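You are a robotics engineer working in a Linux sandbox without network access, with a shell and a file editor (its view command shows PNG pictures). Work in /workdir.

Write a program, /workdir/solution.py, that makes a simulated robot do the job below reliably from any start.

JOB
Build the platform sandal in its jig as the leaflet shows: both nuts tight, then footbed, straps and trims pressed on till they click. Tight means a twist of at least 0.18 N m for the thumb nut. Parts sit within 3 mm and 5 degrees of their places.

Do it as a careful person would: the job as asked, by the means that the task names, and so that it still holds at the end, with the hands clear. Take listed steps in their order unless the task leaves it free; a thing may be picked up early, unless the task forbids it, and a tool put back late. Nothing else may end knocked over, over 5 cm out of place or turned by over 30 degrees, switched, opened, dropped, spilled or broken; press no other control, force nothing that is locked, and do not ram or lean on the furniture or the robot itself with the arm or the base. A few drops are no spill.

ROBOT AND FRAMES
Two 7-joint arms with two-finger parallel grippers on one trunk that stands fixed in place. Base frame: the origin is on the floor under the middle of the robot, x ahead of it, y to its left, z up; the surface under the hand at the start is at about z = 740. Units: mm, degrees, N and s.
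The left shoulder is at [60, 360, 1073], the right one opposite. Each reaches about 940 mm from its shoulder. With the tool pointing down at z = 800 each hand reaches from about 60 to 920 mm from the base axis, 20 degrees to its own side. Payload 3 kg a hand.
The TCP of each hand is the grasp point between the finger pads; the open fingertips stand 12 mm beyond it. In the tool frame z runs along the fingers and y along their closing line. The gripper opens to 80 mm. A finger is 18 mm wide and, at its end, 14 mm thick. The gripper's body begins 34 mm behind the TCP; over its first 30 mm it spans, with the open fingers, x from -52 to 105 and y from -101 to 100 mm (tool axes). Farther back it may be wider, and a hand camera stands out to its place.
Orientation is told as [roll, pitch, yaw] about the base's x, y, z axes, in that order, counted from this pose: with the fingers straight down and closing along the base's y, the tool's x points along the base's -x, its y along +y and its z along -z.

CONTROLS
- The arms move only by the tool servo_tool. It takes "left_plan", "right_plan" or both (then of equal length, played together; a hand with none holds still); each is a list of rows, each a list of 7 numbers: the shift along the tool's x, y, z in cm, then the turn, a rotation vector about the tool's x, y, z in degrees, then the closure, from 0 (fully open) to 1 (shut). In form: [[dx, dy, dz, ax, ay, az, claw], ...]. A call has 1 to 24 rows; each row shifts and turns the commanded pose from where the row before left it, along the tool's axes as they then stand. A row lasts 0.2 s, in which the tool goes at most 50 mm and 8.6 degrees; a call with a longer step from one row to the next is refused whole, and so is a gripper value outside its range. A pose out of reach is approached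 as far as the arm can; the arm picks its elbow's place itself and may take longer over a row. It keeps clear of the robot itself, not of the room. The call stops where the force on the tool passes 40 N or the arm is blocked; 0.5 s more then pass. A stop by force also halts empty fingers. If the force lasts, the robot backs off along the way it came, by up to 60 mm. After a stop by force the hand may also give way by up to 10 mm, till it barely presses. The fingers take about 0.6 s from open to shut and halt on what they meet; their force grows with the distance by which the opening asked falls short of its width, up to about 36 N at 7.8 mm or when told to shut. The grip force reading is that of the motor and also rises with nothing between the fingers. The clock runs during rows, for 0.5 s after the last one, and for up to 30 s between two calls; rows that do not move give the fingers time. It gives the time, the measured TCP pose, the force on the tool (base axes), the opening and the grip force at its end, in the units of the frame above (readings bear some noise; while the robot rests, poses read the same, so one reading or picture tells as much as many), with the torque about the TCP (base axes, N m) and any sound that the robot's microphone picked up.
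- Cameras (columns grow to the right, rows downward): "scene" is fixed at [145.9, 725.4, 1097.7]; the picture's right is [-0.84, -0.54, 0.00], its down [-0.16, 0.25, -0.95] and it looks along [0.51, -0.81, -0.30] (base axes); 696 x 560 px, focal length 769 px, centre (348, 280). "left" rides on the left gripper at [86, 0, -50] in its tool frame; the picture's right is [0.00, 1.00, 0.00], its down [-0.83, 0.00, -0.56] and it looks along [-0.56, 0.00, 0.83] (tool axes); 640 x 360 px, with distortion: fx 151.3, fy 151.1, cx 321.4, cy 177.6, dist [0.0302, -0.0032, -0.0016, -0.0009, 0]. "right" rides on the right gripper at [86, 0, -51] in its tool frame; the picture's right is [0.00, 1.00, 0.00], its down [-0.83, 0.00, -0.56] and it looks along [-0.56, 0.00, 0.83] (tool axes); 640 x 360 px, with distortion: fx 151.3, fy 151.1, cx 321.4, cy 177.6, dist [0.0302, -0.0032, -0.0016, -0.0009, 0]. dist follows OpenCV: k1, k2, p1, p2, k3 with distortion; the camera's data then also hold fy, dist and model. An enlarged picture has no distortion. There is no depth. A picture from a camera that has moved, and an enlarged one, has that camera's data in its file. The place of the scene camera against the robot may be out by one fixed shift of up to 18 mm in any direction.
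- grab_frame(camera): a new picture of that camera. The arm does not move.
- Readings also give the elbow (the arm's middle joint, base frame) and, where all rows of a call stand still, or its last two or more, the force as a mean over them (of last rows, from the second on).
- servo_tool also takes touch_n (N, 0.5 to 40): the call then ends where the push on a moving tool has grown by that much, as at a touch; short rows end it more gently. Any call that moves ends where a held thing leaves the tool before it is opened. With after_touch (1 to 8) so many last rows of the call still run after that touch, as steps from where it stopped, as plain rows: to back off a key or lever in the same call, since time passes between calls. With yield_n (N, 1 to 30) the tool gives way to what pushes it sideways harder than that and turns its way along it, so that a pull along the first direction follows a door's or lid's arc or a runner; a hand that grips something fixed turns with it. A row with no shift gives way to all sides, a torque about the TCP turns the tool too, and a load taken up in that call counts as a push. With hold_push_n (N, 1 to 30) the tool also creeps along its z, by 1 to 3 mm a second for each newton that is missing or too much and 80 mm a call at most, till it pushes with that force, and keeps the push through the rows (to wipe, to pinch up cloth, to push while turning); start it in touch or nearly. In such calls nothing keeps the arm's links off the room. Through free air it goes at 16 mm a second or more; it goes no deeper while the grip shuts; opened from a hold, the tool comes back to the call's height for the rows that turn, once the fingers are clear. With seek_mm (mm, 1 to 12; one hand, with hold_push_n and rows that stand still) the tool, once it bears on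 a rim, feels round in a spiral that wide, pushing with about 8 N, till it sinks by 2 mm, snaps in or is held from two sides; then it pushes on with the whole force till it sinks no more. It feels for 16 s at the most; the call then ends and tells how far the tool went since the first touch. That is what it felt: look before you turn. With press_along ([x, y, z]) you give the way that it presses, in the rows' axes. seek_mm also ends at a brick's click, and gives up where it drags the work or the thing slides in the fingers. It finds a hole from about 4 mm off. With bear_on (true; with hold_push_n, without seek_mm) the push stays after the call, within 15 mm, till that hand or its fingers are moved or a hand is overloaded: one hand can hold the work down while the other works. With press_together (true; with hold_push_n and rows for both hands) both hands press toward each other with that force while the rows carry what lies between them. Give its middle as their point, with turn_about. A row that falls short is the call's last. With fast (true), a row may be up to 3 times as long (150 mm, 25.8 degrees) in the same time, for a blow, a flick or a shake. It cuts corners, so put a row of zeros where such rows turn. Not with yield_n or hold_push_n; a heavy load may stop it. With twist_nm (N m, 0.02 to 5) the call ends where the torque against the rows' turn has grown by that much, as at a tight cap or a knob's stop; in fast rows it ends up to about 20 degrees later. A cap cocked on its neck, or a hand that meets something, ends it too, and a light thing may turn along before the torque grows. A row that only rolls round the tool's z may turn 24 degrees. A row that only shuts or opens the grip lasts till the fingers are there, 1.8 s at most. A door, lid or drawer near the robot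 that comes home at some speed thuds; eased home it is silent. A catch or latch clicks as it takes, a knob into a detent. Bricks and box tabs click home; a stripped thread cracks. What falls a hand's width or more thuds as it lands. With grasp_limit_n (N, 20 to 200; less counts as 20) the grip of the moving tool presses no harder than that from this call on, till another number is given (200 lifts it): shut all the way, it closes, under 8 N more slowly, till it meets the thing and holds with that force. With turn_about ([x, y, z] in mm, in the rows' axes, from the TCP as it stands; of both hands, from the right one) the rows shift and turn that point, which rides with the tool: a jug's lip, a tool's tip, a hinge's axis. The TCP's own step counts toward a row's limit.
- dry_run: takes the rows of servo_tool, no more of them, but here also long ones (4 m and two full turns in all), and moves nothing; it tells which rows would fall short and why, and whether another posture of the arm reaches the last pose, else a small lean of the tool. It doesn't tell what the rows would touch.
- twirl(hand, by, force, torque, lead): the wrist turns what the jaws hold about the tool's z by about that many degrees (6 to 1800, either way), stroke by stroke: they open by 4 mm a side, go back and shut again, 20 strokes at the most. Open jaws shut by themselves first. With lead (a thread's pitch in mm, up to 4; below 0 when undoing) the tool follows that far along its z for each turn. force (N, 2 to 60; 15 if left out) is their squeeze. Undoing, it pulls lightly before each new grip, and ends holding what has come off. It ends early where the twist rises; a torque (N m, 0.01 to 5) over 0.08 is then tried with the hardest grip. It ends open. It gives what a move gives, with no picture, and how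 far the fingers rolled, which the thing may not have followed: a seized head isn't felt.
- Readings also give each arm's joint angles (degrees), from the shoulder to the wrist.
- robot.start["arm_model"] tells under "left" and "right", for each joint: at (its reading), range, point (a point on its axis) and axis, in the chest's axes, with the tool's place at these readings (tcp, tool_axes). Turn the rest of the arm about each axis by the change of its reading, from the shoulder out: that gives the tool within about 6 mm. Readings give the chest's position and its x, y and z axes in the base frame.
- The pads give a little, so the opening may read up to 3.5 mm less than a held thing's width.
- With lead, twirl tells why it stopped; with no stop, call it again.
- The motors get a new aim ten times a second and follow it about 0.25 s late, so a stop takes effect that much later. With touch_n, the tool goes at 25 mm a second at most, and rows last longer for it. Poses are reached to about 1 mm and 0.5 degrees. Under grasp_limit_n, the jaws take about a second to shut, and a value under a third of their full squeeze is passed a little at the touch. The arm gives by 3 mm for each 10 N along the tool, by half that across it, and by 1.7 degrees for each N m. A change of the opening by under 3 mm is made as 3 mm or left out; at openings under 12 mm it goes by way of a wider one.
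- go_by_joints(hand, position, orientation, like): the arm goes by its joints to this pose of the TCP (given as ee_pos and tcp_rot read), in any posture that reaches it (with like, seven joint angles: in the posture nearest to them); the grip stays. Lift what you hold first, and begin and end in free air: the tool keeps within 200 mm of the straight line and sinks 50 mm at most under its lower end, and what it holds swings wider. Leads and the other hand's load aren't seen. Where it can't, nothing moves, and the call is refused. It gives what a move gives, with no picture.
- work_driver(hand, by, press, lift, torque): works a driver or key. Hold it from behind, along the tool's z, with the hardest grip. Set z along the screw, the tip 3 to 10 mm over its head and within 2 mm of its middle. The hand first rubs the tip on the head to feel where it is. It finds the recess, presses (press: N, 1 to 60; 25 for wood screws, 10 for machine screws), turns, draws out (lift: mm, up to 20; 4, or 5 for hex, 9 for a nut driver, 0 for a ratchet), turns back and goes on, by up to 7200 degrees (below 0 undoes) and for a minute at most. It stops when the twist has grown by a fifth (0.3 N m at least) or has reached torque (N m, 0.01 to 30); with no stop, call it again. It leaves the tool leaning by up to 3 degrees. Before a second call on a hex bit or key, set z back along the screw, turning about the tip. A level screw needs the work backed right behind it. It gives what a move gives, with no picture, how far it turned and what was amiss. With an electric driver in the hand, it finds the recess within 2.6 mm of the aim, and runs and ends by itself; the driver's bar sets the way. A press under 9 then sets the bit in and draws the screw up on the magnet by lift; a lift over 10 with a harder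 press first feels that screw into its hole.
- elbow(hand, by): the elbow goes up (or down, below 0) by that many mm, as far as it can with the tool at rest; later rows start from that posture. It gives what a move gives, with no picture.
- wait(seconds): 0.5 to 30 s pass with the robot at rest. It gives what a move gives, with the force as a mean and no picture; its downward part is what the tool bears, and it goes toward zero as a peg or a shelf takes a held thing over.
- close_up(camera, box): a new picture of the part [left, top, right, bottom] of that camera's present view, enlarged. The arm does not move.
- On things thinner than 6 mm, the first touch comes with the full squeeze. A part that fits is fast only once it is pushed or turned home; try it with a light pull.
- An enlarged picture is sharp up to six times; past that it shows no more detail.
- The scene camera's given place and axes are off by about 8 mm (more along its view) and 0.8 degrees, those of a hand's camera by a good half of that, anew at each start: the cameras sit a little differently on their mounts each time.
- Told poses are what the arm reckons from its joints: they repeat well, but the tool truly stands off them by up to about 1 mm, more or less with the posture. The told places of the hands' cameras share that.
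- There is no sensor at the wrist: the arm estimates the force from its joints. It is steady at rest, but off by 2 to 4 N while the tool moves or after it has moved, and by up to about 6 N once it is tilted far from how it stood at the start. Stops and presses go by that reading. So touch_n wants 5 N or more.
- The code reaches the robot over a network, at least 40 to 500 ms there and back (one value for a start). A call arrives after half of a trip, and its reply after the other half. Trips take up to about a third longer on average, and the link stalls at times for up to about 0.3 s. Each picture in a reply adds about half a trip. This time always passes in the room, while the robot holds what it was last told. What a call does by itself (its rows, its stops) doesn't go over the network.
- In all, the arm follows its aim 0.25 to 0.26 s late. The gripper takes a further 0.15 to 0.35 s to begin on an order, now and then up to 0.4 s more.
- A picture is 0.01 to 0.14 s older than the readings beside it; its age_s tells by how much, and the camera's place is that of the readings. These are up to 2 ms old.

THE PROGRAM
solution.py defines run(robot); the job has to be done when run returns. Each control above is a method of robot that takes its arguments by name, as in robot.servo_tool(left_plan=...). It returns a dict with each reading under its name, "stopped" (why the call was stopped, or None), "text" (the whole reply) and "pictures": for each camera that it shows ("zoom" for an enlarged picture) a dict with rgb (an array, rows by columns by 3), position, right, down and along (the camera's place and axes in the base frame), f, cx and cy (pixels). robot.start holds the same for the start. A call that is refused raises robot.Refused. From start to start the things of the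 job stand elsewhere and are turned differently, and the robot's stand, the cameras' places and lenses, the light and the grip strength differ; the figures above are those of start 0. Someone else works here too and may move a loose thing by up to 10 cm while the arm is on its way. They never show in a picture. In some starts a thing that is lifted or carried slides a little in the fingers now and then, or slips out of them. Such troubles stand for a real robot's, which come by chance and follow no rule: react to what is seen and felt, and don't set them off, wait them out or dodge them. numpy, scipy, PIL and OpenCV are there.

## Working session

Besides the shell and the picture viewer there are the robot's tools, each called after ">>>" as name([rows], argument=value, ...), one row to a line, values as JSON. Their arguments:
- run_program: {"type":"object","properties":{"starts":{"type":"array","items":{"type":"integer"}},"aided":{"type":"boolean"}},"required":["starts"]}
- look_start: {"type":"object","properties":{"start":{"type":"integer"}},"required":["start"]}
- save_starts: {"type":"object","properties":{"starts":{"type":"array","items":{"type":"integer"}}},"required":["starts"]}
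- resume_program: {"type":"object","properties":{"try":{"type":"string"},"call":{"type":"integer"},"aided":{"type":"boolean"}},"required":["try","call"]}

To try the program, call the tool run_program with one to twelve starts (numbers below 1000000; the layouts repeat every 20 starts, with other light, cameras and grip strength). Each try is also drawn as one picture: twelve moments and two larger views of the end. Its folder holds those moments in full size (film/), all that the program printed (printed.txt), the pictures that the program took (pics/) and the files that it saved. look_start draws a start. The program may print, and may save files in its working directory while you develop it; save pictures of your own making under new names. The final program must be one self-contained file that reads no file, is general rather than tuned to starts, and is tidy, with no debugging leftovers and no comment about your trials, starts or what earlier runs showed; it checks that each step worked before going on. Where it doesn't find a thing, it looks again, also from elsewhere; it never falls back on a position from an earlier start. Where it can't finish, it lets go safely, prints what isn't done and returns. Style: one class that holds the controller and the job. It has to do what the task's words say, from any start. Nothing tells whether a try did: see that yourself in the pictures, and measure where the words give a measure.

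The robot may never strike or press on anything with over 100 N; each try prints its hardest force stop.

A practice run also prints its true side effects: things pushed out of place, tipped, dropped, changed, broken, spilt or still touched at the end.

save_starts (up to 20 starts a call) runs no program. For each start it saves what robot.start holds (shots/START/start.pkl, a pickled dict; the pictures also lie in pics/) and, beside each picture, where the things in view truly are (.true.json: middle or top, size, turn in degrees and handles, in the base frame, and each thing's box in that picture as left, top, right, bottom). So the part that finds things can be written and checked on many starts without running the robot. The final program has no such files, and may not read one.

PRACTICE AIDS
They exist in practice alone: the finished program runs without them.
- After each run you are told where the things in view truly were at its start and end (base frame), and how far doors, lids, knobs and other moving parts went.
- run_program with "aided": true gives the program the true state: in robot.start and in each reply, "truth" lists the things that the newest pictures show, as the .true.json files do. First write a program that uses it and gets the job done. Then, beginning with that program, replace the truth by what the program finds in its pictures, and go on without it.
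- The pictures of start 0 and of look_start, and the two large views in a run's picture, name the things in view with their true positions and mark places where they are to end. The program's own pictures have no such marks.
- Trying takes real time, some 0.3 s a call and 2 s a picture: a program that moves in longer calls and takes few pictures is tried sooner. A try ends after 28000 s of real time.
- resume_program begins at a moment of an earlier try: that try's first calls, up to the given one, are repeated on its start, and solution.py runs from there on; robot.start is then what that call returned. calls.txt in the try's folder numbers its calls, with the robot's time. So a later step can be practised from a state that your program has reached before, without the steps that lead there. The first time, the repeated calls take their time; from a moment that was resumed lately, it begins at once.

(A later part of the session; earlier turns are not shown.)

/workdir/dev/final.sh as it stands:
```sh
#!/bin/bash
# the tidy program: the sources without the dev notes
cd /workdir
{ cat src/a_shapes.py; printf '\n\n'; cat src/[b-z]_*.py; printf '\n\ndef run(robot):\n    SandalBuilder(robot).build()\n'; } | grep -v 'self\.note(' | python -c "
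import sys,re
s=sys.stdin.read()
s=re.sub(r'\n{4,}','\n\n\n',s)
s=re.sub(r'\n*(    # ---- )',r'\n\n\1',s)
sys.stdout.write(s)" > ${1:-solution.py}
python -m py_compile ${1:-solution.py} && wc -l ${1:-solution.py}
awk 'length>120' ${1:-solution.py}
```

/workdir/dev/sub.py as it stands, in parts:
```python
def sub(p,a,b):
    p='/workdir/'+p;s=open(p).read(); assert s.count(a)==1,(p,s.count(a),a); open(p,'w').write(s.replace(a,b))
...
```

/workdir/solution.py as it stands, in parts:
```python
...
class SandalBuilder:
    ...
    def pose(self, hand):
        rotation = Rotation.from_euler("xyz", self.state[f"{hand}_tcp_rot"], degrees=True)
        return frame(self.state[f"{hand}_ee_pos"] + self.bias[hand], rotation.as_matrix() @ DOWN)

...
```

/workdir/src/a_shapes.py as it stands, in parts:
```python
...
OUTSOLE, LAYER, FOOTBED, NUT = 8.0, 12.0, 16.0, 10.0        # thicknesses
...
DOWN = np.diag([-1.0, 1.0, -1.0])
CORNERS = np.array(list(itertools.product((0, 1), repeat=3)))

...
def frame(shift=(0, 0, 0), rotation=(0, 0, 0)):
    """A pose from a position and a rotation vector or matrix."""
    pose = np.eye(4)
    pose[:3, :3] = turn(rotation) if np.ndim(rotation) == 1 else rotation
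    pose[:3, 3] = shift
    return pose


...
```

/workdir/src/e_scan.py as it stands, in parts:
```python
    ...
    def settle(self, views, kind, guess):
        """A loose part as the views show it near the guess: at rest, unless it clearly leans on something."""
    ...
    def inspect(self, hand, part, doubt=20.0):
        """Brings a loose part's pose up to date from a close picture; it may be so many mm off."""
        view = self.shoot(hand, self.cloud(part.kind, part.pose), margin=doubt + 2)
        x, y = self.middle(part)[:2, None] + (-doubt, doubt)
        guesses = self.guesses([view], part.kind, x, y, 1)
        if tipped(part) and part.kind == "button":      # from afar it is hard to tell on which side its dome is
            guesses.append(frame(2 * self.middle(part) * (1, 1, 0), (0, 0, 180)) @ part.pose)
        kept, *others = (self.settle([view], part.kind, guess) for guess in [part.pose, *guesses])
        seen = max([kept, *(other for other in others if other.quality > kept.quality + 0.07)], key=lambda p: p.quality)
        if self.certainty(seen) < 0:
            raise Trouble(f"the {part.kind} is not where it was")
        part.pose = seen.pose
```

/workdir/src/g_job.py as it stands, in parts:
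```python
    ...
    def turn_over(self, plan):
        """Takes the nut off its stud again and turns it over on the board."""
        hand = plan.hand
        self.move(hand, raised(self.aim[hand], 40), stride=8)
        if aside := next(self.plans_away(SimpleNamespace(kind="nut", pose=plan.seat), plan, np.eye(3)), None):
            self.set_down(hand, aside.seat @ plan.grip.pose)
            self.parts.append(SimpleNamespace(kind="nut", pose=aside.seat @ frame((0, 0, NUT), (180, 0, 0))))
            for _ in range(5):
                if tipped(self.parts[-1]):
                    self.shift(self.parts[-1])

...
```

```bash
cd /workdir/dev; cat > /tmp/a.py <<'EOF'
from sub import *
sub('../src/e_scan.py', '''        kept, *others = (self.settle([view], part.kind, guess) for guess in [part.pose, *guesses])
''', '''        flip = FLIP if part.kind == "nut" and part.pose[2, 2] < -0.5 else np.eye(4)     # both its faces look alike
        kept, *others = (self.settle([view], part.kind, guess) for guess in [part.pose @ flip, *guesses])
''')
sub('../src/e_scan.py', '''        part.pose = seen.pose
''', '''        part.pose = seen.pose @ flip
''')
sub('../src/g_job.py', '''aside.seat @ frame((0, 0, NUT), (180, 0, 0))''', '''aside.seat @ FLIP''')
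sub('../src/a_shapes.py', '''CORNERS = np.array''', '''FLIP = np.array([(1, 0, 0, 0), (0, -1, 0, 0), (0, 0, -1, NUT), (0, 0, 0, 1)])       # turns a nut over
CORNERS = np.array''')
EOF
python - < /tmp/a.py; cd /workdir; grep -n "FLIP" src/*.py; bash dev/final.sh; cp solution.py dev/final_036.py; diff dev/final_034.py solution.py; python -m pyflakes solution.py 2>/dev/null
```

```text
1666 solution.py
32a33
> ROLLERS = ("nut", "button")     # once dropped, these can stand on their edge
169a171,174
> def tipped(part):
>     return part.kind in ROLLERS and part.pose[2, 2] < 0.5
> 
> 
319,320c324,328
< def grip(point, closing, approach, width, spare=12.0, final=False):
<     """A way to hold a part: the tool's pose in the part's frame, and whether it will do for fitting it."""
---
> def grip(point, closing, approach, width, spare=12.0, final=False, lean=None, settling=np.eye(4)):
>     """A way to hold a part: the tool's pose in the part's frame, and whether it will do for fitting it.
> 
>     A grip for tipping has the rotation in which the part is set down, and the move by which it then settles.
>     """
322c330,344
<     return SimpleNamespace(pose=frame(point, rotation), width=width, gap=min(width + spare, 80.0), final=final)
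---
>     return SimpleNamespace(pose=frame(point, rotation), width=width, gap=min(width + spare, 80.0), final=final,
>                            lean=lean, settling=settling)
> 
> 
> def tipping_grips(model):
>     """Across the rim of a part that is on its edge or upside down, to bring it a quarter turn nearer to upright."""
>     grips = []
>     for yaw, way, (lie, height, pitch, lean) in itertools.product(
>             range(15, 360, 30), (1, -1), ((90, 7.5, 90, 40), (90, 7.5, 64, 40), (180, 11.3, 156, 106))):
>         hinge = turn([0, 0, yaw])[:, 0]
>         leaning, fall = turn(-lean * hinge), turn((lean - lie + 90) * hinge)
>         foot = model.cloud[np.argmin(model.cloud @ leaning[2])]
>         grips.append(grip(model.middle + height * turn(lie * hinge) @ UP, way * hinge, turn(pitch * hinge) @ -UP,
>                           2 * model.size, lean=leaning, settling=frame(foot - fall @ foot, fall)))
>     return grips
330c352
<     grips = []
---
>     grips = tipping_grips(model) if kind in ROLLERS else []
889c911
<             found.append(SimpleNamespace(kind=kind, pose=pose, quality=quality - doubt))
---
>             found.append(SimpleNamespace(kind=kind, pose=pose, quality=quality - doubt, views=views, guess=guess))
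891a914,920
>     def on_edge(self, part):
>         """What a sighting comes to if the part is taken to stand on its edge."""
>         rest = self.resting(part.kind, turn([0, 90, 0]) @ turn([0, 0, 15]))
>         pose, quality = best_fit(self.fit(part.views, part.kind, frame(part.guess[:3, 3], (0, 0, yaw)) @ rest,
>                                           (8, 8, 0.4, 0.1, 0.1, 15), reaches=FAR) for yaw in range(0, 360, 30))
>         return SimpleNamespace(kind=part.kind, pose=pose, quality=quality - 0.12)
> 
959c988,989
<             if not self.choose(found):
---
>             standing = [self.on_edge(part) for part in found if part.kind in doubtful and part.kind in ROLLERS]
>             if not self.choose(found + standing):
989a1020,1021
>         if tipped(part) and part.kind == "button":      # from afar it is hard to tell on which side its dome is
>             guesses.append(frame(2 * self.middle(part) * (1, 1, 0), (0, 0, 180)) @ part.pose)
1136,1137c1168,1169
<     def spare_seats(self, part):
<         """For each free spot, the nearest on the board first, the poses in which a part could lie there."""
---
>     def spare_seats(self, part, tilts):
>         """For each free spot, the nearest on the board first, the poses in which a part, so tilted, could lie there."""
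1139,1140c1171
<         tilts = [(0, 90, 0), (0, -90, 0), (0, 0, 0)] if part.kind in STRAPS else [(0, 0, 0)]
<         rests = [frame(rotation=(0, 0, yaw)) @ self.resting(part.kind, turn(tilt))
---
>         rests = [frame(rotation=(0, 0, yaw)) @ self.resting(part.kind, tilt)
1155c1186,1187
<         for spares in self.spare_seats(part) if holds else ():
---
>         tilts = [turn([0, pitch, 0]) for pitch in ((90, -90, 0) if part.kind in STRAPS else (0,))]
>         for spares in self.spare_seats(part, tilts) if holds else ():
1164a1197,1207
>     def plans_away(self, part, hold, tilt):
>         """Ways of setting a part that is held so down on a free spot, with this tilt."""
>         for spares in self.spare_seats(part, [tilt]):
>             yield from self.plans([hold], spares, self.obstacles(but=part))[:1]
> 
>     def tipping_plans(self, part):
>         """Ways of setting a tipped part down so that it settles a quarter turn nearer to upright."""
>         grips = [grip for grip in self.grips[part.kind] if grip.lean is not None]
>         for hold in best_first(self.holds(part.pose, grips, self.obstacles())):
>             yield from itertools.islice(self.plans_away(part, hold, hold.grip.lean), 3)
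> 
1298c1341
<         if plan := self.first_sound(part, self.plans_aside(part)):
---
>         if plan := self.first_sound(part, self.tipping_plans(part) if tipped(part) else self.plans_aside(part)):
1302c1345
<                 self.parts.append(SimpleNamespace(kind=part.kind, pose=plan.seat))
---
>                 self.parts.append(SimpleNamespace(kind=part.kind, pose=plan.seat @ plan.grip.settling))
1389c1432
<         """Lowers the held part into its guide till it bears; where it misses, lifts it and tries beside that.
---
>         """Lowers the held part into its guide till it bears; gives how far above its seat that is.
1391c1434
<         It never rubs sideways, which would tip the tall sandal out of its jig.
---
>         Where it misses, it is lifted and tried beside that: rubbing sideways would tip the tall sandal out of its jig.
1409c1452
<                 return
---
>                 return height
1476a1520,1530
>     def turn_over(self, plan):
>         """Takes the nut off its stud again and turns it over on the board."""
>         hand = plan.hand
>         self.move(hand, raised(self.aim[hand], 40), stride=8)
>         if aside := next(self.plans_away(SimpleNamespace(kind="nut", pose=plan.seat), plan, np.eye(3)), None):
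>             self.set_down(hand, aside.seat @ plan.grip.pose)
>             self.parts.append(SimpleNamespace(kind="nut", pose=aside.seat @ frame((0, 0, NUT), (180, 0, 0))))
>             for _ in range(5):
>                 if tipped(self.parts[-1]):
>                     self.shift(self.parts[-1])
> 
1513c1567,1570
<         self.lower(hand, step, plan.seat)
---
>         height = self.lower(hand, step, plan.seat)
>         if step.fixing == "screw" and height < 4:       # only the right way up does the thread catch it
>             self.turn_over(plan)
>             raise Trouble("the nut was upside down")
Traceback (most recent call last):
  File "<stdin>", line 2, in <module>
  File "/workdir/dev/sub.py", line 2, in sub
    p='/workdir/'+p;s=open(p).read(); assert s.count(a)==1,(p,s.count(a),a); open(p,'w').write(s.replace(a,b))
                      ~~~~^^^
FileNotFoundError: [Errno 2] No such file or directory: '/workdir/../src/e_scan.py'
```

```bash
cd /workdir/dev; sed -i "s#'\.\./src/#'src/#" /tmp/a.py; python - < /tmp/a.py; cd /workdir; grep -n "FLIP\|flip" src/*.py; bash dev/final.sh; cp solution.py dev/final_036.py; python -m pyflakes solution.py 2>/dev/null; grep -n "note\|print(\|open(\|truth\|save" solution.py
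```

```text
src/a_shapes.py:89:FLIP = np.array([(1, 0, 0, 0), (0, -1, 0, 0), (0, 0, -1, NUT), (0, 0, 0, 1)])       # turns a nut over
src/e_scan.py:213:        flip = FLIP if part.kind == "nut" and part.pose[2, 2] < -0.5 else np.eye(4)     # both its faces look alike
src/e_scan.py:214:        kept, *others = (self.settle([view], part.kind, guess) for guess in [part.pose @ flip, *guesses])
src/e_scan.py:218:        part.pose = seen.pose @ flip
src/g_job.py:267:            self.parts.append(SimpleNamespace(kind="nut", pose=aside.seat @ FLIP))
1668 solution.py
1638:                print(f"Step {self.done + 1}: {trouble}.")
1662:            print(f"The hands are not parked: {trouble}.")
1664:        print(f"Not fitted: {missing}." if missing else "The sandal is built.")
```

>>> run_program(starts=[160,161,162,163,164,165,166,167,168,169,170,171], aided=false)

```text
start 160: the program ran to its end; ended at 1246 s after 535 calls; force stops 0; side effects: none; picture: runs/036_start160/film.png
truly, at the start (base frame, mm): platform layer middle [655.0, 210.0, 756.0], turned 0.0 degrees; platform layer middle [655.0, -260.0, 756.0], turned 0.0 degrees; platform layer middle [655.0, -370.0, 756.0], turned 0.0 degrees; platform layer middle [655.0, 100.0, 756.0], turned 0.0 degrees; platform layer middle [655.0, 320.0, 756.0], turned 0.0 degrees; thumb nut middle [690.0, 10.0, 755.0], turned 90.0 degrees; thumb nut middle [690.0, -170.0, 755.0], turned 90.0 degrees; sandal footbed middle [655.0, -480.0, 758.0], turned 0.0 degrees; toe strap middle [796.0, -21.0, 763.0], turned -24.0 degrees; instep strap middle [773.0, -100.0, 763.0], turned -179.0 degrees; daisy trim middle [690.0, -52.0, 758.0], turned 90.0 degrees; strap button middle [646.0, -154.0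, 757.0], turned 84.0 degrees; sandal outsole middle [580.0, -80.0, 789.0], turned -90.0 degrees; sandal project board middle [655.0, -80.0, 748.0], turned -90.0 degrees; napkin middle [641.0, 511.0, 756.0], its own corners [[777.0, 509.0, 741.0], [677.0, 469.0, 742.0], [551.0, 572.0, 741.0], [657.0, 633.0, 741.0]], 31% lying open
truly, at the end (base frame, mm): platform layer middle [580.0, -80.0, 788.0], turned -90.0 degrees; platform layer middle [580.0, -80.0, 776.0], turned -90.0 degrees; platform layer middle [580.0, -79.0, 764.0], turned -90.0 degrees; platform layer middle [581.0, -79.0, 800.0], turned -90.0 degrees; platform layer middle [581.0, -79.0, 812.0], turned -90.0 degrees; thumb nut middle [580.0, 3.0, 823.0], turned 92.0 degrees; thumb nut middle [580.0, -101.0, 823.0], turned -50.0 degrees; sandal footbed middle [580.0, -79.0, 827.0], turned -90.0 degrees; toe strap middle [579.0, -139.0, 854.0], turned -90.0 degrees; instep strap middle [580.0, -49.0, 867.0], turned 89.0 degrees; daisy trim middle [579.0, -139.0, 886.0], turned -1.0 degrees; strap button middle [580.0, -49.0, 911.0], turned 130.0 degrees; napkin middle [641.0, 511.0, 756.0], its own corners [[777.0, 509.0, 741.0], [677.0, 469.0, 742.0], [551.0, 572.0, 741.0], [657.0, 633.0, 741.0]], 31% lying open; blue t-shirt middle [679.0, -695.0, 776.0], its own corners (two of the hem, then the upper outer ends) [[675.0, -616.0, 745.0], [683.0, -688.0, 745.0], [581.0, -744.0, 745.0], [756.0, -640.0, 745.0]], the middle of its top edge [656.0, -779.0, 749.0], 20% lying open; laundry tub middle [670.0, -692.0, 785.0], turned 0.0 degrees
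The sandal is built.

start 161: the program ran to its end; ended at 1127 s after 545 calls; force stops 0; side effects: none; picture: runs/036_start161/film.png
truly, at the start (base frame, mm): platform layer middle [655.0, 210.0, 756.0], turned 0.0 degrees; platform layer middle [655.0, -260.0, 756.0], turned 0.0 degrees; platform layer middle [655.0, -370.0, 756.0], turned 0.0 degrees; platform layer middle [655.0, 100.0, 756.0], turned 0.0 degrees; platform layer middle [682.0, 325.0, 756.0], turned 179.0 degrees; thumb nut middle [690.0, 10.0, 755.0], turned 90.0 degrees; thumb nut middle [690.0, -170.0, 755.0], turned 90.0 degrees; sandal footbed middle [655.0, -480.0, 758.0], turned 0.0 degrees; toe strap middle [776.0, -42.0, 763.0], turned -50.0 degrees; instep strap middle [763.0, -111.0, 763.0], turned -108.0 degrees; daisy trim middle [690.0, -52.0, 758.0], turned 90.0 degrees; strap button middle [668.0, -104.0, 757.0], turned 0.0 degrees; sandal outsole middle [580.0, -80.0, 789.0], turned -90.0 degrees; sandal project board middle [655.0, -80.0, 748.0], turned -90.0 degrees; sandal leaflet middle [933.0, -142.0, 873.0], turned -91.0 degrees
truly, at the end (base frame, mm): platform layer middle [581.0, -80.0, 788.0], turned -90.0 degrees; platform layer middle [581.0, -80.0, 776.0], turned -90.0 degrees; platform layer middle [580.0, -81.0, 764.0], turned -90.0 degrees; platform layer middle [580.0, -80.0, 800.0], turned -90.0 degrees; platform layer middle [581.0, -80.0, 812.0], turned -89.0 degrees; thumb nut middle [581.0, 2.0, 823.0], turned 93.0 degrees; thumb nut middle [580.0, -102.0, 823.0], turned -74.0 degrees; sandal footbed middle [580.0, -80.0, 827.0], turned -90.0 degrees; toe strap middle [581.0, -140.0, 854.0], turned -90.0 degrees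; instep strap middle [580.0, -50.0, 867.0], turned 90.0 degrees; daisy trim middle [581.0, -140.0, 886.0], turned 0.0 degrees; strap button middle [580.0, -50.0, 911.0], turned -45.0 degrees; napkin middle [640.0, 511.0, 756.0], its own corners [[776.0, 510.0, 741.0], [677.0, 470.0, 742.0], [550.0, 572.0, 741.0], [656.0, 633.0, 741.0]], 31% lying open; blue t-shirt middle [680.0, -695.0, 776.0], its own corners (two of the hem, then the upper outer ends) [[675.0, -616.0, 745.0], [683.0, -688.0, 745.0], [581.0, -744.0, 745.0], [756.0, -640.0, 745.0]], the middle of its top edge [657.0, -779.0, 749.0], 20% lying open; laundry tub middle [670.0, -692.0, 785.0], turned 0.0 degrees
The sandal is built.

start 162: the program ran to its end; ended at 1367 s after 534 calls; force stops 0; side effects: none; picture: runs/036_start162/film.png
truly, at the start (base frame, mm): platform layer middle [755.0, 160.0, 756.0], turned 0.0 degrees; platform layer middle [755.0, -310.0, 756.0], turned 0.0 degrees; platform layer middle [755.0, -420.0, 756.0], turned 0.0 degrees; platform layer middle [755.0, 50.0, 756.0], turned 0.0 degrees; platform layer middle [755.0, 270.0, 756.0], turned 0.0 degrees; thumb nut middle [790.0, -40.0, 755.0], turned 90.0 degrees; thumb nut middle [783.0, -230.0, 755.0], turned -93.0 degrees; sandal footbed middle [796.0, -529.0, 758.0], turned 174.0 degrees; toe strap middle [854.0, -155.0, 763.0], turned 146.0 degrees; instep strap middle [879.0, -205.0, 763.0], turned -29.0 degrees; daisy trim middle [790.0, -102.0, 758.0], turned 90.0 degrees; strap button middle [796.0, -188.0, 757.0], turned 176.0 degrees; sandal outsole middle [680.0, -130.0, 789.0], turned -90.0 degrees; sandal project board middle [755.0, -130.0, 748.0], turned -90.0 degrees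; napkin middle [741.0, 461.0, 756.0], its own corners [[877.0, 459.0, 741.0], [777.0, 419.0, 742.0], [651.0, 522.0, 741.0], [757.0, 583.0, 741.0]], 31% lying open
truly, at the end (base frame, mm): platform layer middle [681.0, -130.0, 788.0], turned -90.0 degrees; platform layer middle [681.0, -130.0, 776.0], turned -90.0 degrees; platform layer middle [681.0, -130.0, 764.0], turned -90.0 degrees; platform layer middle [680.0, -130.0, 800.0], turned -90.0 degrees; platform layer middle [680.0, -130.0, 812.0], turned -90.0 degrees; thumb nut middle [681.0, -48.0, 823.0], turned -29.0 degrees; thumb nut middle [681.0, -152.0, 823.0], turned 128.0 degrees; sandal footbed middle [681.0, -130.0, 827.0], turned -90.0 degrees; toe strap middle [680.0, -190.0, 854.0], turned -90.0 degrees; instep strap middle [681.0, -100.0, 867.0], turned 90.0 degrees; daisy trim middle [680.0, -190.0, 886.0], turned -90.0 degrees; strap button middle [681.0, -100.0, 911.0], turned 87.0 degrees; napkin middle [741.0, 461.0, 756.0], its own corners [[877.0, 459.0, 741.0], [777.0, 419.0, 742.0], [651.0, 522.0, 741.0], [757.0, 583.0, 741.0]], 31% lying open; blue t-shirt middle [779.0, -745.0, 776.0], its own corners (two of the hem, then the upper outer ends) [[775.0, -666.0, 745.0], [783.0, -738.0, 745.0], [681.0, -794.0, 745.0], [856.0, -690.0, 745.0]], the middle of its top edge [756.0, -829.0, 749.0], 20% lying open; laundry tub middle [770.0, -742.0, 785.0], turned 0.0 degrees
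The sandal is built.

start 163: the program ran to its end; ended at 1665 s after 869 calls; force stops 0; side effects: none; picture: runs/036_start163/film.png
truly, at the start (base frame, mm): platform layer middle [655.0, 260.0, 756.0], turned 0.0 degrees; platform layer middle [655.0, -210.0, 756.0], turned 0.0 degrees; platform layer middle [655.0, -320.0, 756.0], turned 0.0 degrees; platform layer middle [655.0, 150.0, 756.0], turned 0.0 degrees; platform layer middle [655.0, 370.0, 756.0], turned 0.0 degrees; thumb nut middle [655.0, 56.0, 755.0], turned 175.0 degrees; thumb nut middle [690.0, -120.0, 755.0], turned 90.0 degrees; sandal footbed middle [655.0, -430.0, 758.0], turned 0.0 degrees; toe strap middle [756.0, 13.0, 763.0], turned 162.0 degrees; instep strap middle [763.0, -88.0, 791.0], turned 0.0 degrees; daisy trim middle [690.0, -2.0, 758.0], turned 90.0 degrees; strap button middle [648.0, -113.0, 757.0], turned -85.0 degrees; sandal outsole middle [580.0, -30.0, 789.0], turned -90.0 degrees; sandal project board middle [655.0, -30.0, 748.0], turned -90.0 degrees; sandal leaflet middle [925.0, -65.0, 873.0], turned -88.0 degrees; napkin middle [640.0, 561.0, 756.0], its own corners [[776.0, 560.0, 741.0], [677.0, 520.0, 742.0], [550.0, 622.0, 741.0], [656.0, 683.0, 741.0]], 31% lying open
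truly, at the end (base frame, mm): platform layer middle [580.0, -30.0, 764.0], turned -91.0 degrees; platform layer middle [581.0, -29.0, 776.0], turned -91.0 degrees; platform layer middle [580.0, -29.0, 788.0], turned -91.0 degrees; platform layer middle [581.0, -31.0, 800.0], turned -91.0 degrees; platform layer middle [581.0, -30.0, 812.0], turned -90.0 degrees; thumb nut middle [581.0, 52.0, 823.0], turned -150.0 degrees; thumb nut middle [580.0, -52.0, 823.0], turned -68.0 degrees; sandal footbed middle [580.0, -30.0, 827.0], turned -90.0 degrees; toe strap middle [580.0, -90.0, 854.0], turned -90.0 degrees; instep strap middle [580.0, 0.0, 867.0], turned 90.0 degrees; daisy trim middle [580.0, -90.0, 886.0], turned 90.0 degrees; strap button middle [580.0, 0.0, 911.0], turned 65.0 degrees; napkin middle [640.0, 561.0, 756.0], its own corners [[776.0, 560.0, 741.0], [677.0, 520.0, 742.0], [550.0, 622.0, 741.0], [656.0, 683.0, 741.0]], 31% lying open; blue t-shirt middle [680.0, -645.0, 776.0], its own corners (two of the hem, then the upper outer ends) [[675.0, -566.0, 745.0], [683.0, -638.0, 745.0], [581.0, -694.0, 745.0], [756.0, -590.0, 745.0]], the middle of its top edge [657.0, -729.0, 749.0], 20% lying open; laundry tub middle [670.0, -642.0, 785.0], turned 0.0 degrees
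Step 1: the blue layer has slid too far in the fingers.
Step 1: the blue layer has slipped out of the fingers.
Step 4: the nut has slipped out of the fingers.
Step 9: the toe strap is not where it was.
The sandal is built.

start 164: the program ran to its end; ended at 1255 s after 625 calls; force stops 0; side effects: none; picture: runs/036_start164/film.png
truly, at the start (base frame, mm): platform layer middle [655.0, 160.0, 756.0], turned 0.0 degrees; platform layer middle [655.0, -310.0, 756.0], turned 0.0 degrees; platform layer middle [655.0, -420.0, 756.0], turned 0.0 degrees; platform layer middle [655.0, 50.0, 756.0], turned 0.0 degrees; platform layer middle [655.0, 270.0, 756.0], turned 0.0 degrees; thumb nut middle [690.0, -40.0, 755.0], turned 90.0 degrees; thumb nut middle [661.0, -224.0, 755.0], turned 88.0 degrees; sandal footbed middle [655.0, -530.0, 758.0], turned 0.0 degrees; toe strap middle [763.0, -72.0, 778.0], turned 0.0 degrees; instep strap middle [770.0, -151.0, 763.0], turned -97.0 degrees; daisy trim middle [657.0, -108.0, 758.0], turned 165.0 degrees; strap button middle [690.0, -158.0, 757.0], turned 90.0 degrees; sandal outsole middle [580.0, -130.0, 789.0], turned -90.0 degrees; sandal project board middle [655.0, -130.0, 748.0], turned -90.0 degrees; napkin middle [641.0, 461.0, 756.0], its own corners [[777.0, 459.0, 741.0], [677.0, 419.0, 742.0], [551.0, 522.0, 741.0], [657.0, 583.0, 741.0]], 31% lying open
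truly, at the end (base frame, mm): platform layer middle [580.0, -130.0, 788.0], turned -90.0 degrees; platform layer middle [581.0, -130.0, 776.0], turned -90.0 degrees; platform layer middle [580.0, -130.0, 764.0], turned -90.0 degrees; platform layer middle [580.0, -130.0, 800.0], turned -90.0 degrees; platform layer middle [580.0, -130.0, 812.0], turned -90.0 degrees; thumb nut middle [580.0, -152.0, 823.0], turned -117.0 degrees; thumb nut middle [581.0, -48.0, 823.0], turned -165.0 degrees; sandal footbed middle [580.0, -130.0, 827.0], turned -90.0 degrees; toe strap middle [579.0, -190.0, 854.0], turned -90.0 degrees; instep strap middle [580.0, -100.0, 867.0], turned 89.0 degrees; daisy trim middle [579.0, -190.0, 886.0], turned -136.0 degrees; strap button middle [580.0, -100.0, 911.0], turned 1.0 degrees; napkin middle [641.0, 461.0, 756.0], its own corners [[777.0, 459.0, 741.0], [677.0, 419.0, 742.0], [551.0, 522.0, 741.0], [657.0, 583.0, 741.0]], 31% lying open; blue t-shirt middle [679.0, -745.0, 776.0], its own corners (two of the hem, then the upper outer ends) [[675.0, -666.0, 745.0], [683.0, -738.0, 745.0], [581.0, -794.0, 745.0], [756.0, -690.0, 745.0]], the middle of its top edge [656.0, -829.0, 749.0], 20% lying open; laundry tub middle [670.0, -742.0, 785.0], turned 0.0 degrees
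Step 8: the footbed is not where it was.
The sandal is built.

start 165: the program ran to its end; ended at 1446 s after 691 calls; force stops 0; side effects: none; picture: runs/036_start165/film.png
truly, at the start (base frame, mm): platform layer middle [705.0, 110.0, 756.0], turned 0.0 degrees; platform layer middle [705.0, -360.0, 756.0], turned 0.0 degrees; platform layer middle [705.0, -470.0, 756.0], turned 0.0 degrees; platform layer middle [705.0, 0.0, 756.0], turned 0.0 degrees; platform layer middle [749.0, 254.0, 756.0], turned 180.0 degrees; thumb nut middle [737.0, -79.0, 755.0], turned -142.0 degrees; thumb nut middle [727.0, -258.0, 755.0], turned 43.0 degrees; sandal footbed middle [705.0, -580.0, 758.0], turned 0.0 degrees; toe strap middle [830.0, -149.0, 763.0], turned 67.0 degrees; instep strap middle [803.0, -273.0, 763.0], turned -85.0 degrees; daisy trim middle [740.0, -152.0, 758.0], turned 90.0 degrees; strap button middle [740.0, -208.0, 757.0], turned 90.0 degrees; sandal outsole middle [630.0, -180.0, 789.0], turned -90.0 degrees; sandal project board middle [705.0, -180.0, 748.0], turned -90.0 degrees; napkin middle [690.0, 411.0, 756.0], its own corners [[826.0, 410.0, 741.0], [727.0, 370.0, 742.0], [600.0, 472.0, 741.0], [706.0, 533.0, 741.0]], 31% lying open
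truly, at the end (base frame, mm): platform layer middle [632.0, -180.0, 788.0], turned -90.0 degrees; platform layer middle [632.0, -181.0, 776.0], turned -90.0 degrees; platform layer middle [631.0, -181.0, 764.0], turned -90.0 degrees; platform layer middle [632.0, -180.0, 800.0], turned -90.0 degrees; platform layer middle [631.0, -180.0, 812.0], turned -90.0 degrees; thumb nut middle [631.0, -98.0, 823.0], turned 101.0 degrees; thumb nut middle [631.0, -202.0, 823.0], turned -151.0 degrees; sandal footbed middle [631.0, -180.0, 827.0], turned -90.0 degrees; toe strap middle [631.0, -240.0, 854.0], turned -90.0 degrees; instep strap middle [631.0, -150.0, 867.0], turned 90.0 degrees; daisy trim middle [631.0, -240.0, 886.0], turned 0.0 degrees; strap button middle [631.0, -150.0, 911.0], turned 0.0 degrees; napkin middle [690.0, 411.0, 756.0], its own corners [[826.0, 410.0, 741.0], [727.0, 370.0, 742.0], [600.0, 472.0, 741.0], [706.0, 533.0, 741.0]], 31% lying open; blue t-shirt middle [730.0, -795.0, 776.0], its own corners (two of the hem, then the upper outer ends) [[725.0, -716.0, 745.0], [733.0, -788.0, 745.0], [631.0, -844.0, 745.0], [806.0, -740.0, 745.0]], the middle of its top edge [707.0, -879.0, 749.0], 20% lying open; laundry tub middle [720.0, -792.0, 785.0], turned 0.0 degrees
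Step 1: the blue layer has slipped out of the fingers.
Step 9: the toe strap has slipped out of the fingers.
Step 10: the instep strap has slipped out of the fingers.
The sandal is built.

start 166: the program ran to its end; ended at 1477 s after 756 calls; force stops 0; side effects: none; picture: runs/036_start166/film.png
truly, at the start (base frame, mm): platform layer middle [655.0, 160.0, 756.0], turned 0.0 degrees; platform layer middle [655.0, -310.0, 756.0], turned 0.0 degrees; platform layer middle [655.0, -420.0, 756.0], turned 0.0 degrees; platform layer middle [655.0, 50.0, 756.0], turned 0.0 degrees; platform layer middle [716.0, 308.0, 756.0], turned -173.0 degrees; thumb nut middle [661.0, -46.0, 755.0], turned -21.0 degrees; thumb nut middle [676.0, -215.0, 755.0], turned 150.0 degrees; sandal footbed middle [655.0, -530.0, 758.0], turned 0.0 degrees; toe strap middle [763.0, -72.0, 778.0], turned 0.0 degrees; instep strap middle [796.0, -212.0, 763.0], turned -5.0 degrees; daisy trim middle [690.0, -102.0, 758.0], turned 90.0 degrees; strap button middle [690.0, -158.0, 757.0], turned 90.0 degrees; sandal outsole middle [580.0, -130.0, 789.0], turned -90.0 degrees; sandal project board middle [655.0, -130.0, 748.0], turned -90.0 degrees
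truly, at the end (base frame, mm): platform layer middle [581.0, -130.0, 764.0], turned -90.0 degrees; platform layer middle [580.0, -129.0, 800.0], turned -90.0 degrees; platform layer middle [580.0, -130.0, 788.0], turned -90.0 degrees; platform layer middle [580.0, -130.0, 776.0], turned -90.0 degrees; platform layer middle [580.0, -129.0, 812.0], turned -90.0 degrees; thumb nut middle [581.0, -48.0, 823.0], turned -144.0 degrees; thumb nut middle [580.0, -152.0, 823.0], turned -31.0 degrees; sandal footbed middle [580.0, -130.0, 827.0], turned -90.0 degrees; toe strap middle [580.0, -190.0, 854.0], turned 91.0 degrees; instep strap middle [580.0, -100.0, 867.0], turned 90.0 degrees; daisy trim middle [580.0, -190.0, 886.0], turned 0.0 degrees; strap button middle [580.0, -100.0, 911.0], turned 0.0 degrees; napkin middle [640.0, 461.0, 756.0], its own corners [[776.0, 460.0, 741.0], [677.0, 420.0, 742.0], [550.0, 522.0, 741.0], [656.0, 583.0, 741.0]], 31% lying open; blue t-shirt middle [680.0, -745.0, 776.0], its own corners (two of the hem, then the upper outer ends) [[675.0, -666.0, 745.0], [683.0, -738.0, 745.0], [581.0, -794.0, 745.0], [756.0, -690.0, 745.0]], the middle of its top edge [657.0, -829.0, 749.0], 20% lying open; laundry tub middle [670.0, -742.0, 785.0], turned 0.0 degrees
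Step 1: the blue layer has slid too far in the fingers.
Step 7: the nut has slipped out of the fingers.
Step 8: the right arm did not get through (stopped in row 3 (right hand): the held thing left the tool; the commanded pose is now the measured one).
The sandal is built.

start 167: the program ran to its end; ended at 1304 s after 534 calls; force stops 0; side effects: none; picture: runs/036_start167/film.png
truly, at the start (base frame, mm): platform layer middle [655.0, 110.0, 756.0], turned 0.0 degrees; platform layer middle [655.0, -360.0, 756.0], turned 0.0 degrees; platform layer middle [655.0, -470.0, 756.0], turned 0.0 degrees; platform layer middle [655.0, 0.0, 756.0], turned 0.0 degrees; platform layer middle [655.0, 220.0, 756.0], turned 0.0 degrees; thumb nut middle [672.0, -96.0, 755.0], turned -116.0 degrees; thumb nut middle [690.0, -270.0, 755.0], turned 90.0 degrees; sandal footbed middle [655.0, -580.0, 758.0], turned 0.0 degrees; toe strap middle [763.0, -122.0, 778.0], turned 0.0 degrees; instep strap middle [756.0, -219.0, 763.0], turned 142.0 degrees; daisy trim middle [690.0, -152.0, 758.0], turned 90.0 degrees; strap button middle [669.0, -208.0, 757.0], turned 60.0 degrees; sandal outsole middle [580.0, -180.0, 789.0], turned -90.0 degrees; sandal project board middle [655.0, -180.0, 748.0], turned -90.0 degrees; sandal leaflet middle [921.0, -184.0, 873.0], turned -90.0 degrees
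truly, at the end (base frame, mm): platform layer middle [580.0, -180.0, 788.0], turned -91.0 degrees; platform layer middle [581.0, -180.0, 776.0], turned -91.0 degrees; platform layer middle [580.0, -180.0, 764.0], turned -90.0 degrees; platform layer middle [581.0, -180.0, 800.0], turned -91.0 degrees; platform layer middle [580.0, -180.0, 812.0], turned -91.0 degrees; thumb nut middle [580.0, -202.0, 823.0], turned 42.0 degrees; thumb nut middle [581.0, -98.0, 823.0], turned -22.0 degrees; sandal footbed middle [580.0, -180.0, 827.0], turned -90.0 degrees; toe strap middle [580.0, -240.0, 854.0], turned 90.0 degrees; instep strap middle [580.0, -150.0, 867.0], turned 90.0 degrees; daisy trim middle [580.0, -240.0, 886.0], turned 0.0 degrees; strap button middle [580.0, -150.0, 911.0], turned 3.0 degrees; napkin middle [640.0, 411.0, 756.0], its own corners [[776.0, 410.0, 741.0], [677.0, 370.0, 742.0], [550.0, 472.0, 741.0], [656.0, 533.0, 741.0]], 31% lying open; blue t-shirt middle [680.0, -795.0, 776.0], its own corners (two of the hem, then the upper outer ends) [[675.0, -716.0, 745.0], [683.0, -788.0, 745.0], [581.0, -844.0, 745.0], [756.0, -740.0, 745.0]], the middle of its top edge [657.0, -879.0, 749.0], 20% lying open; laundry tub middle [670.0, -792.0, 785.0], turned 0.0 degrees
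The sandal is built.

start 168: the program ran to its end; ended at 1552 s after 743 calls; force stops 0; side effects: none; picture: runs/036_start168/film.png
truly, at the start (base frame, mm): platform layer middle [755.0, 260.0, 756.0], turned 0.0 degrees; platform layer middle [755.0, -210.0, 756.0], turned 0.0 degrees; platform layer middle [755.0, -320.0, 756.0], turned 0.0 degrees; platform layer middle [755.0, 150.0, 756.0], turned 0.0 degrees; platform layer middle [755.0, 370.0, 756.0], turned 0.0 degrees; thumb nut middle [790.0, 60.0, 755.0], turned 90.0 degrees; thumb nut middle [753.0, -118.0, 755.0], turned -77.0 degrees; sandal footbed middle [811.0, -421.0, 758.0], turned -3.0 degrees; toe strap middle [863.0, 28.0, 778.0], turned 0.0 degrees; instep strap middle [852.0, -108.0, 763.0], turned -77.0 degrees; daisy trim middle [775.0, -8.0, 758.0], turned 35.0 degrees; strap button middle [796.0, -77.0, 757.0], turned 100.0 degrees; sandal outsole middle [680.0, -30.0, 789.0], turned -90.0 degrees; sandal project board middle [755.0, -30.0, 748.0], turned -90.0 degrees
truly, at the end (base frame, mm): platform layer middle [680.0, -30.0, 788.0], turned -90.0 degrees; platform layer middle [680.0, -30.0, 776.0], turned -90.0 degrees; platform layer middle [680.0, -30.0, 764.0], turned -90.0 degrees; platform layer middle [680.0, -30.0, 800.0], turned -91.0 degrees; platform layer middle [680.0, -30.0, 812.0], turned -90.0 degrees; thumb nut middle [681.0, 52.0, 823.0], turned 66.0 degrees; thumb nut middle [680.0, -52.0, 823.0], turned -68.0 degrees; sandal footbed middle [680.0, -30.0, 827.0], turned -90.0 degrees; toe strap middle [680.0, -90.0, 854.0], turned -90.0 degrees; instep strap middle [680.0, 0.0, 867.0], turned 89.0 degrees; daisy trim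 middle [680.0, -90.0, 886.0], turned -135.0 degrees; strap button middle [680.0, 0.0, 911.0], turned 26.0 degrees; napkin middle [741.0, 561.0, 756.0], its own corners [[877.0, 559.0, 741.0], [777.0, 519.0, 742.0], [651.0, 622.0, 741.0], [757.0, 683.0, 741.0]], 31% lying open; blue t-shirt middle [779.0, -645.0, 776.0], its own corners (two of the hem, then the upper outer ends) [[775.0, -566.0, 745.0], [783.0, -638.0, 745.0], [681.0, -694.0, 745.0], [856.0, -590.0, 745.0]], the middle of its top edge [756.0, -729.0, 749.0], 20% lying open; laundry tub middle [770.0, -642.0, 785.0], turned 0.0 degrees
Step 7: the nut is not where it was.
Step 10: the instep strap is not where it was.
The sandal is built.

start 169: the program ran to its end; ended at 1424 s after 586 calls; force stops 1, the hardest at 40 N; side effects: none; picture: runs/036_start169/film.png
truly, at the start (base frame, mm): platform layer middle [655.0, 160.0, 756.0], turned 0.0 degrees; platform layer middle [655.0, -310.0, 756.0], turned 0.0 degrees; platform layer middle [695.0, -423.0, 756.0], turned 178.0 degrees; platform layer middle [655.0, 50.0, 756.0], turned 0.0 degrees; platform layer middle [592.0, 307.0, 756.0], turned 167.0 degrees; thumb nut middle [653.0, -50.0, 755.0], turned 30.0 degrees; thumb nut middle [660.0, -228.0, 755.0], turned 59.0 degrees; sandal footbed middle [655.0, -530.0, 758.0], turned 0.0 degrees; toe strap middle [763.0, -72.0, 778.0], turned 0.0 degrees; instep strap middle [803.0, -168.0, 761.0], turned -22.0 degrees; daisy trim middle [673.0, -110.0, 758.0], turned -4.0 degrees; strap button middle [690.0, -158.0, 757.0], turned 90.0 degrees; sandal outsole middle [580.0, -130.0, 789.0], turned -90.0 degrees; sandal project board middle [655.0, -130.0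, 748.0], turned -90.0 degrees; napkin middle [641.0, 461.0, 756.0], its own corners [[777.0, 459.0, 741.0], [677.0, 419.0, 742.0], [551.0, 522.0, 741.0], [657.0, 583.0, 741.0]], 31% lying open
truly, at the end (base frame, mm): platform layer middle [580.0, -131.0, 764.0], turned -90.0 degrees; platform layer middle [580.0, -131.0, 776.0], turned -90.0 degrees; platform layer middle [581.0, -131.0, 788.0], turned -90.0 degrees; platform layer middle [580.0, -131.0, 800.0], turned -90.0 degrees; platform layer middle [581.0, -131.0, 812.0], turned -90.0 degrees; thumb nut middle [580.0, -48.0, 823.0], turned 130.0 degrees; thumb nut middle [580.0, -152.0, 823.0], turned 12.0 degrees; sandal footbed middle [580.0, -130.0, 827.0], turned -90.0 degrees; toe strap middle [580.0, -190.0, 854.0], turned 90.0 degrees; instep strap middle [580.0, -100.0, 867.0], turned 89.0 degrees; daisy trim middle [580.0, -190.0, 886.0], turned 90.0 degrees; strap button middle [580.0, -100.0, 911.0], turned 0.0 degrees; napkin middle [641.0, 461.0, 756.0], its own corners [[777.0, 459.0, 741.0], [677.0, 419.0, 742.0], [551.0, 522.0, 741.0], [657.0, 583.0, 741.0]], 31% lying open; blue t-shirt middle [679.0, -745.0, 776.0], its own corners (two of the hem, then the upper outer ends) [[675.0, -666.0, 745.0], [683.0, -738.0, 745.0], [581.0, -794.0, 745.0], [756.0, -690.0, 745.0]], the middle of its top edge [656.0, -829.0, 749.0], 20% lying open; laundry tub middle [670.0, -742.0, 785.0], turned 0.0 degrees
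The sandal is built.

start 170: the program ran to its end; ended at 1341 s after 586 calls; force stops 0; side effects: none; picture: runs/036_start170/film.png
truly, at the start (base frame, mm): platform layer middle [655.0, 260.0, 756.0], turned 0.0 degrees; platform layer middle [655.0, -210.0, 756.0], turned 0.0 degrees; platform layer middle [655.0, -320.0, 756.0], turned 0.0 degrees; platform layer middle [655.0, 150.0, 756.0], turned 0.0 degrees; platform layer middle [655.0, 370.0, 756.0], turned 0.0 degrees; thumb nut middle [697.0, 66.0, 755.0], turned 99.0 degrees; thumb nut middle [676.0, -117.0, 755.0], turned 0.0 degrees; sandal footbed middle [655.0, -430.0, 758.0], turned 0.0 degrees; toe strap middle [763.0, 28.0, 778.0], turned 0.0 degrees; instep strap middle [782.0, -74.0, 763.0], turned -7.0 degrees; daisy trim middle [690.0, -2.0, 758.0], turned 90.0 degrees; strap button middle [690.0, -58.0, 757.0], turned 90.0 degrees; sandal outsole middle [580.0, -30.0, 789.0], turned -90.0 degrees; sandal project board middle [655.0, -30.0, 748.0], turned -90.0 degrees
truly, at the end (base frame, mm): platform layer middle [580.0, -30.0, 788.0], turned -91.0 degrees; platform layer middle [580.0, -30.0, 776.0], turned -91.0 degrees; platform layer middle [581.0, -30.0, 764.0], turned -91.0 degrees; platform layer middle [580.0, -30.0, 800.0], turned -91.0 degrees; platform layer middle [580.0, -30.0, 812.0], turned -91.0 degrees; thumb nut middle [580.0, -52.0, 823.0], turned 105.0 degrees; thumb nut middle [581.0, 52.0, 823.0], turned -18.0 degrees; sandal footbed middle [580.0, -30.0, 827.0], turned -91.0 degrees; toe strap middle [579.0, -90.0, 854.0], turned -91.0 degrees; instep strap middle [581.0, 0.0, 867.0], turned 89.0 degrees; daisy trim middle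 [579.0, -90.0, 886.0], turned 89.0 degrees; strap button middle [581.0, 0.0, 911.0], turned 3.0 degrees; napkin middle [641.0, 561.0, 756.0], its own corners [[777.0, 559.0, 741.0], [677.0, 519.0, 742.0], [551.0, 622.0, 741.0], [657.0, 683.0, 741.0]], 31% lying open; blue t-shirt middle [679.0, -645.0, 776.0], its own corners (two of the hem, then the upper outer ends) [[675.0, -566.0, 745.0], [683.0, -638.0, 745.0], [581.0, -694.0, 745.0], [756.0, -590.0, 745.0]], the middle of its top edge [656.0, -729.0, 749.0], 20% lying open; laundry tub middle [670.0, -642.0, 785.0], turned 0.0 degrees
Step 6: the nut is not where it was.
The sandal is built.

start 171: the program ran to its end; ended at 1083 s after 550 calls; force stops 0; side effects: none; picture: runs/036_start171/film.png
truly, at the start (base frame, mm): platform layer middle [705.0, 110.0, 756.0], turned 0.0 degrees; platform layer middle [705.0, -360.0, 756.0], turned 0.0 degrees; platform layer middle [705.0, -470.0, 756.0], turned 0.0 degrees; platform layer middle [705.0, 0.0, 756.0], turned 0.0 degrees; platform layer middle [702.0, 245.0, 756.0], turned -172.0 degrees; thumb nut middle [735.0, -75.0, 755.0], turned -163.0 degrees; thumb nut middle [705.0, -276.0, 755.0], turned 19.0 degrees; sandal footbed middle [705.0, -580.0, 758.0], turned 0.0 degrees; toe strap middle [813.0, -122.0, 778.0], turned 0.0 degrees; instep strap middle [827.0, -203.0, 763.0], turned 112.0 degrees; daisy trim middle [740.0, -152.0, 758.0], turned 90.0 degrees; strap button middle [740.0, -208.0, 757.0], turned 90.0 degrees; napkin middle [690.0, 411.0, 756.0], its own corners [[826.0, 410.0, 741.0], [727.0, 370.0, 742.0], [600.0, 472.0, 741.0], [706.0, 533.0, 741.0]], 31% lying open; sandal outsole middle [630.0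, -180.0, 789.0], turned -90.0 degrees; sandal project board middle [705.0, -180.0, 748.0], turned -90.0 degrees
truly, at the end (base frame, mm): platform layer middle [630.0, -180.0, 788.0], turned -90.0 degrees; platform layer middle [630.0, -181.0, 776.0], turned -91.0 degrees; platform layer middle [630.0, -180.0, 764.0], turned -91.0 degrees; platform layer middle [631.0, -181.0, 800.0], turned -91.0 degrees; platform layer middle [631.0, -180.0, 812.0], turned -90.0 degrees; thumb nut middle [630.0, -202.0, 823.0], turned 13.0 degrees; thumb nut middle [631.0, -98.0, 823.0], turned 98.0 degrees; sandal footbed middle [630.0, -180.0, 827.0], turned -91.0 degrees; toe strap middle [630.0, -240.0, 854.0], turned 89.0 degrees; instep strap middle [631.0, -150.0, 867.0], turned 89.0 degrees; daisy trim middle [630.0, -240.0, 886.0], turned 0.0 degrees; strap button middle [631.0, -150.0, 911.0], turned 0.0 degrees; napkin middle [690.0, 411.0, 756.0], its own corners [[826.0, 410.0, 741.0], [727.0, 370.0, 742.0], [600.0, 472.0, 741.0], [706.0, 533.0, 741.0]], 31% lying open; blue t-shirt middle [730.0, -795.0, 776.0], its own corners (two of the hem, then the upper outer ends) [[725.0, -716.0, 745.0], [733.0, -788.0, 745.0], [631.0, -844.0, 745.0], [806.0, -740.0, 745.0]], the middle of its top edge [707.0, -879.0, 749.0], 20% lying open; laundry tub middle [720.0, -792.0, 785.0], turned 0.0 degrees
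The sandal is built.
```

View /workdir/runs/036_start163/film.png

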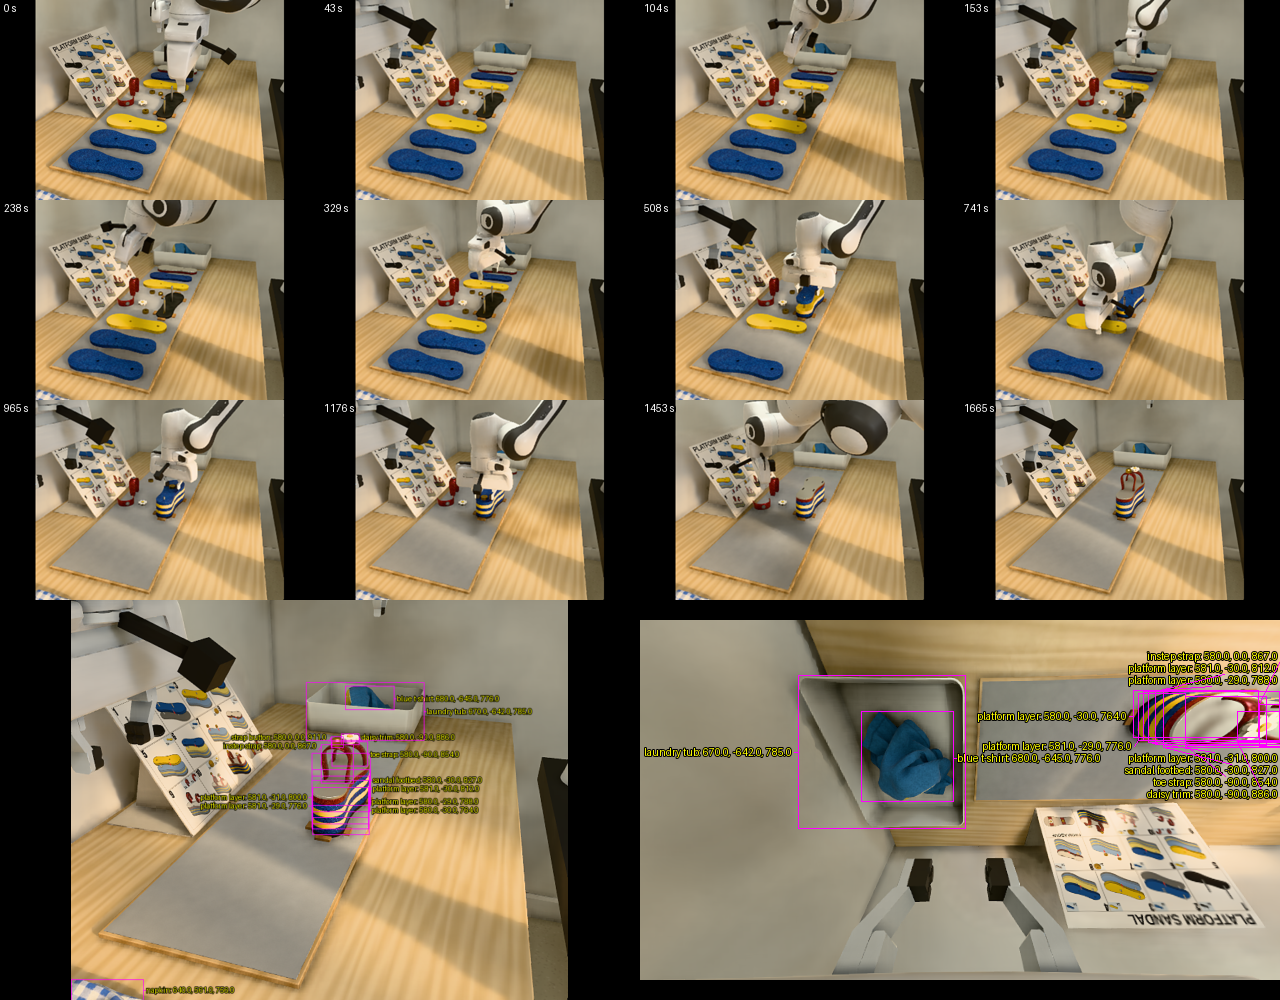

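```bash
cd /workdir; ls runs/036_start169 | head; grep -n -i "force on\|passed\|overload\|40 N" runs/036_start169/calls.txt | head -5 | cut -c1-400; echo; head -3 runs/036_start169/calls.txt | cut -c1-300; for s in 160 161 162 163 164 165 166 167 168 169 170 171; do echo -n "$s: twirls $(grep -c twirl runs/036_start$s/calls.txt) "; grep -o -i "snap\|click\|thud\|crack" runs/036_start$s/calls.txt | sort | uniq -c | tr '\n' ' '; echo; done
```

```text
calls.txt
film
film.png
pics
printed.txt
solution.py

1 2.2 s servo_tool
2 2.7 s dry_run
3 8.5 s servo_tool
160: twirls 6 
161: twirls 6 
162: twirls 6 
163: twirls 6 
164: twirls 6 
165: twirls 6 
166: twirls 6 
167: twirls 6 
168: twirls 6 
169: twirls 6 
170: twirls 6 
171: twirls 6 
```

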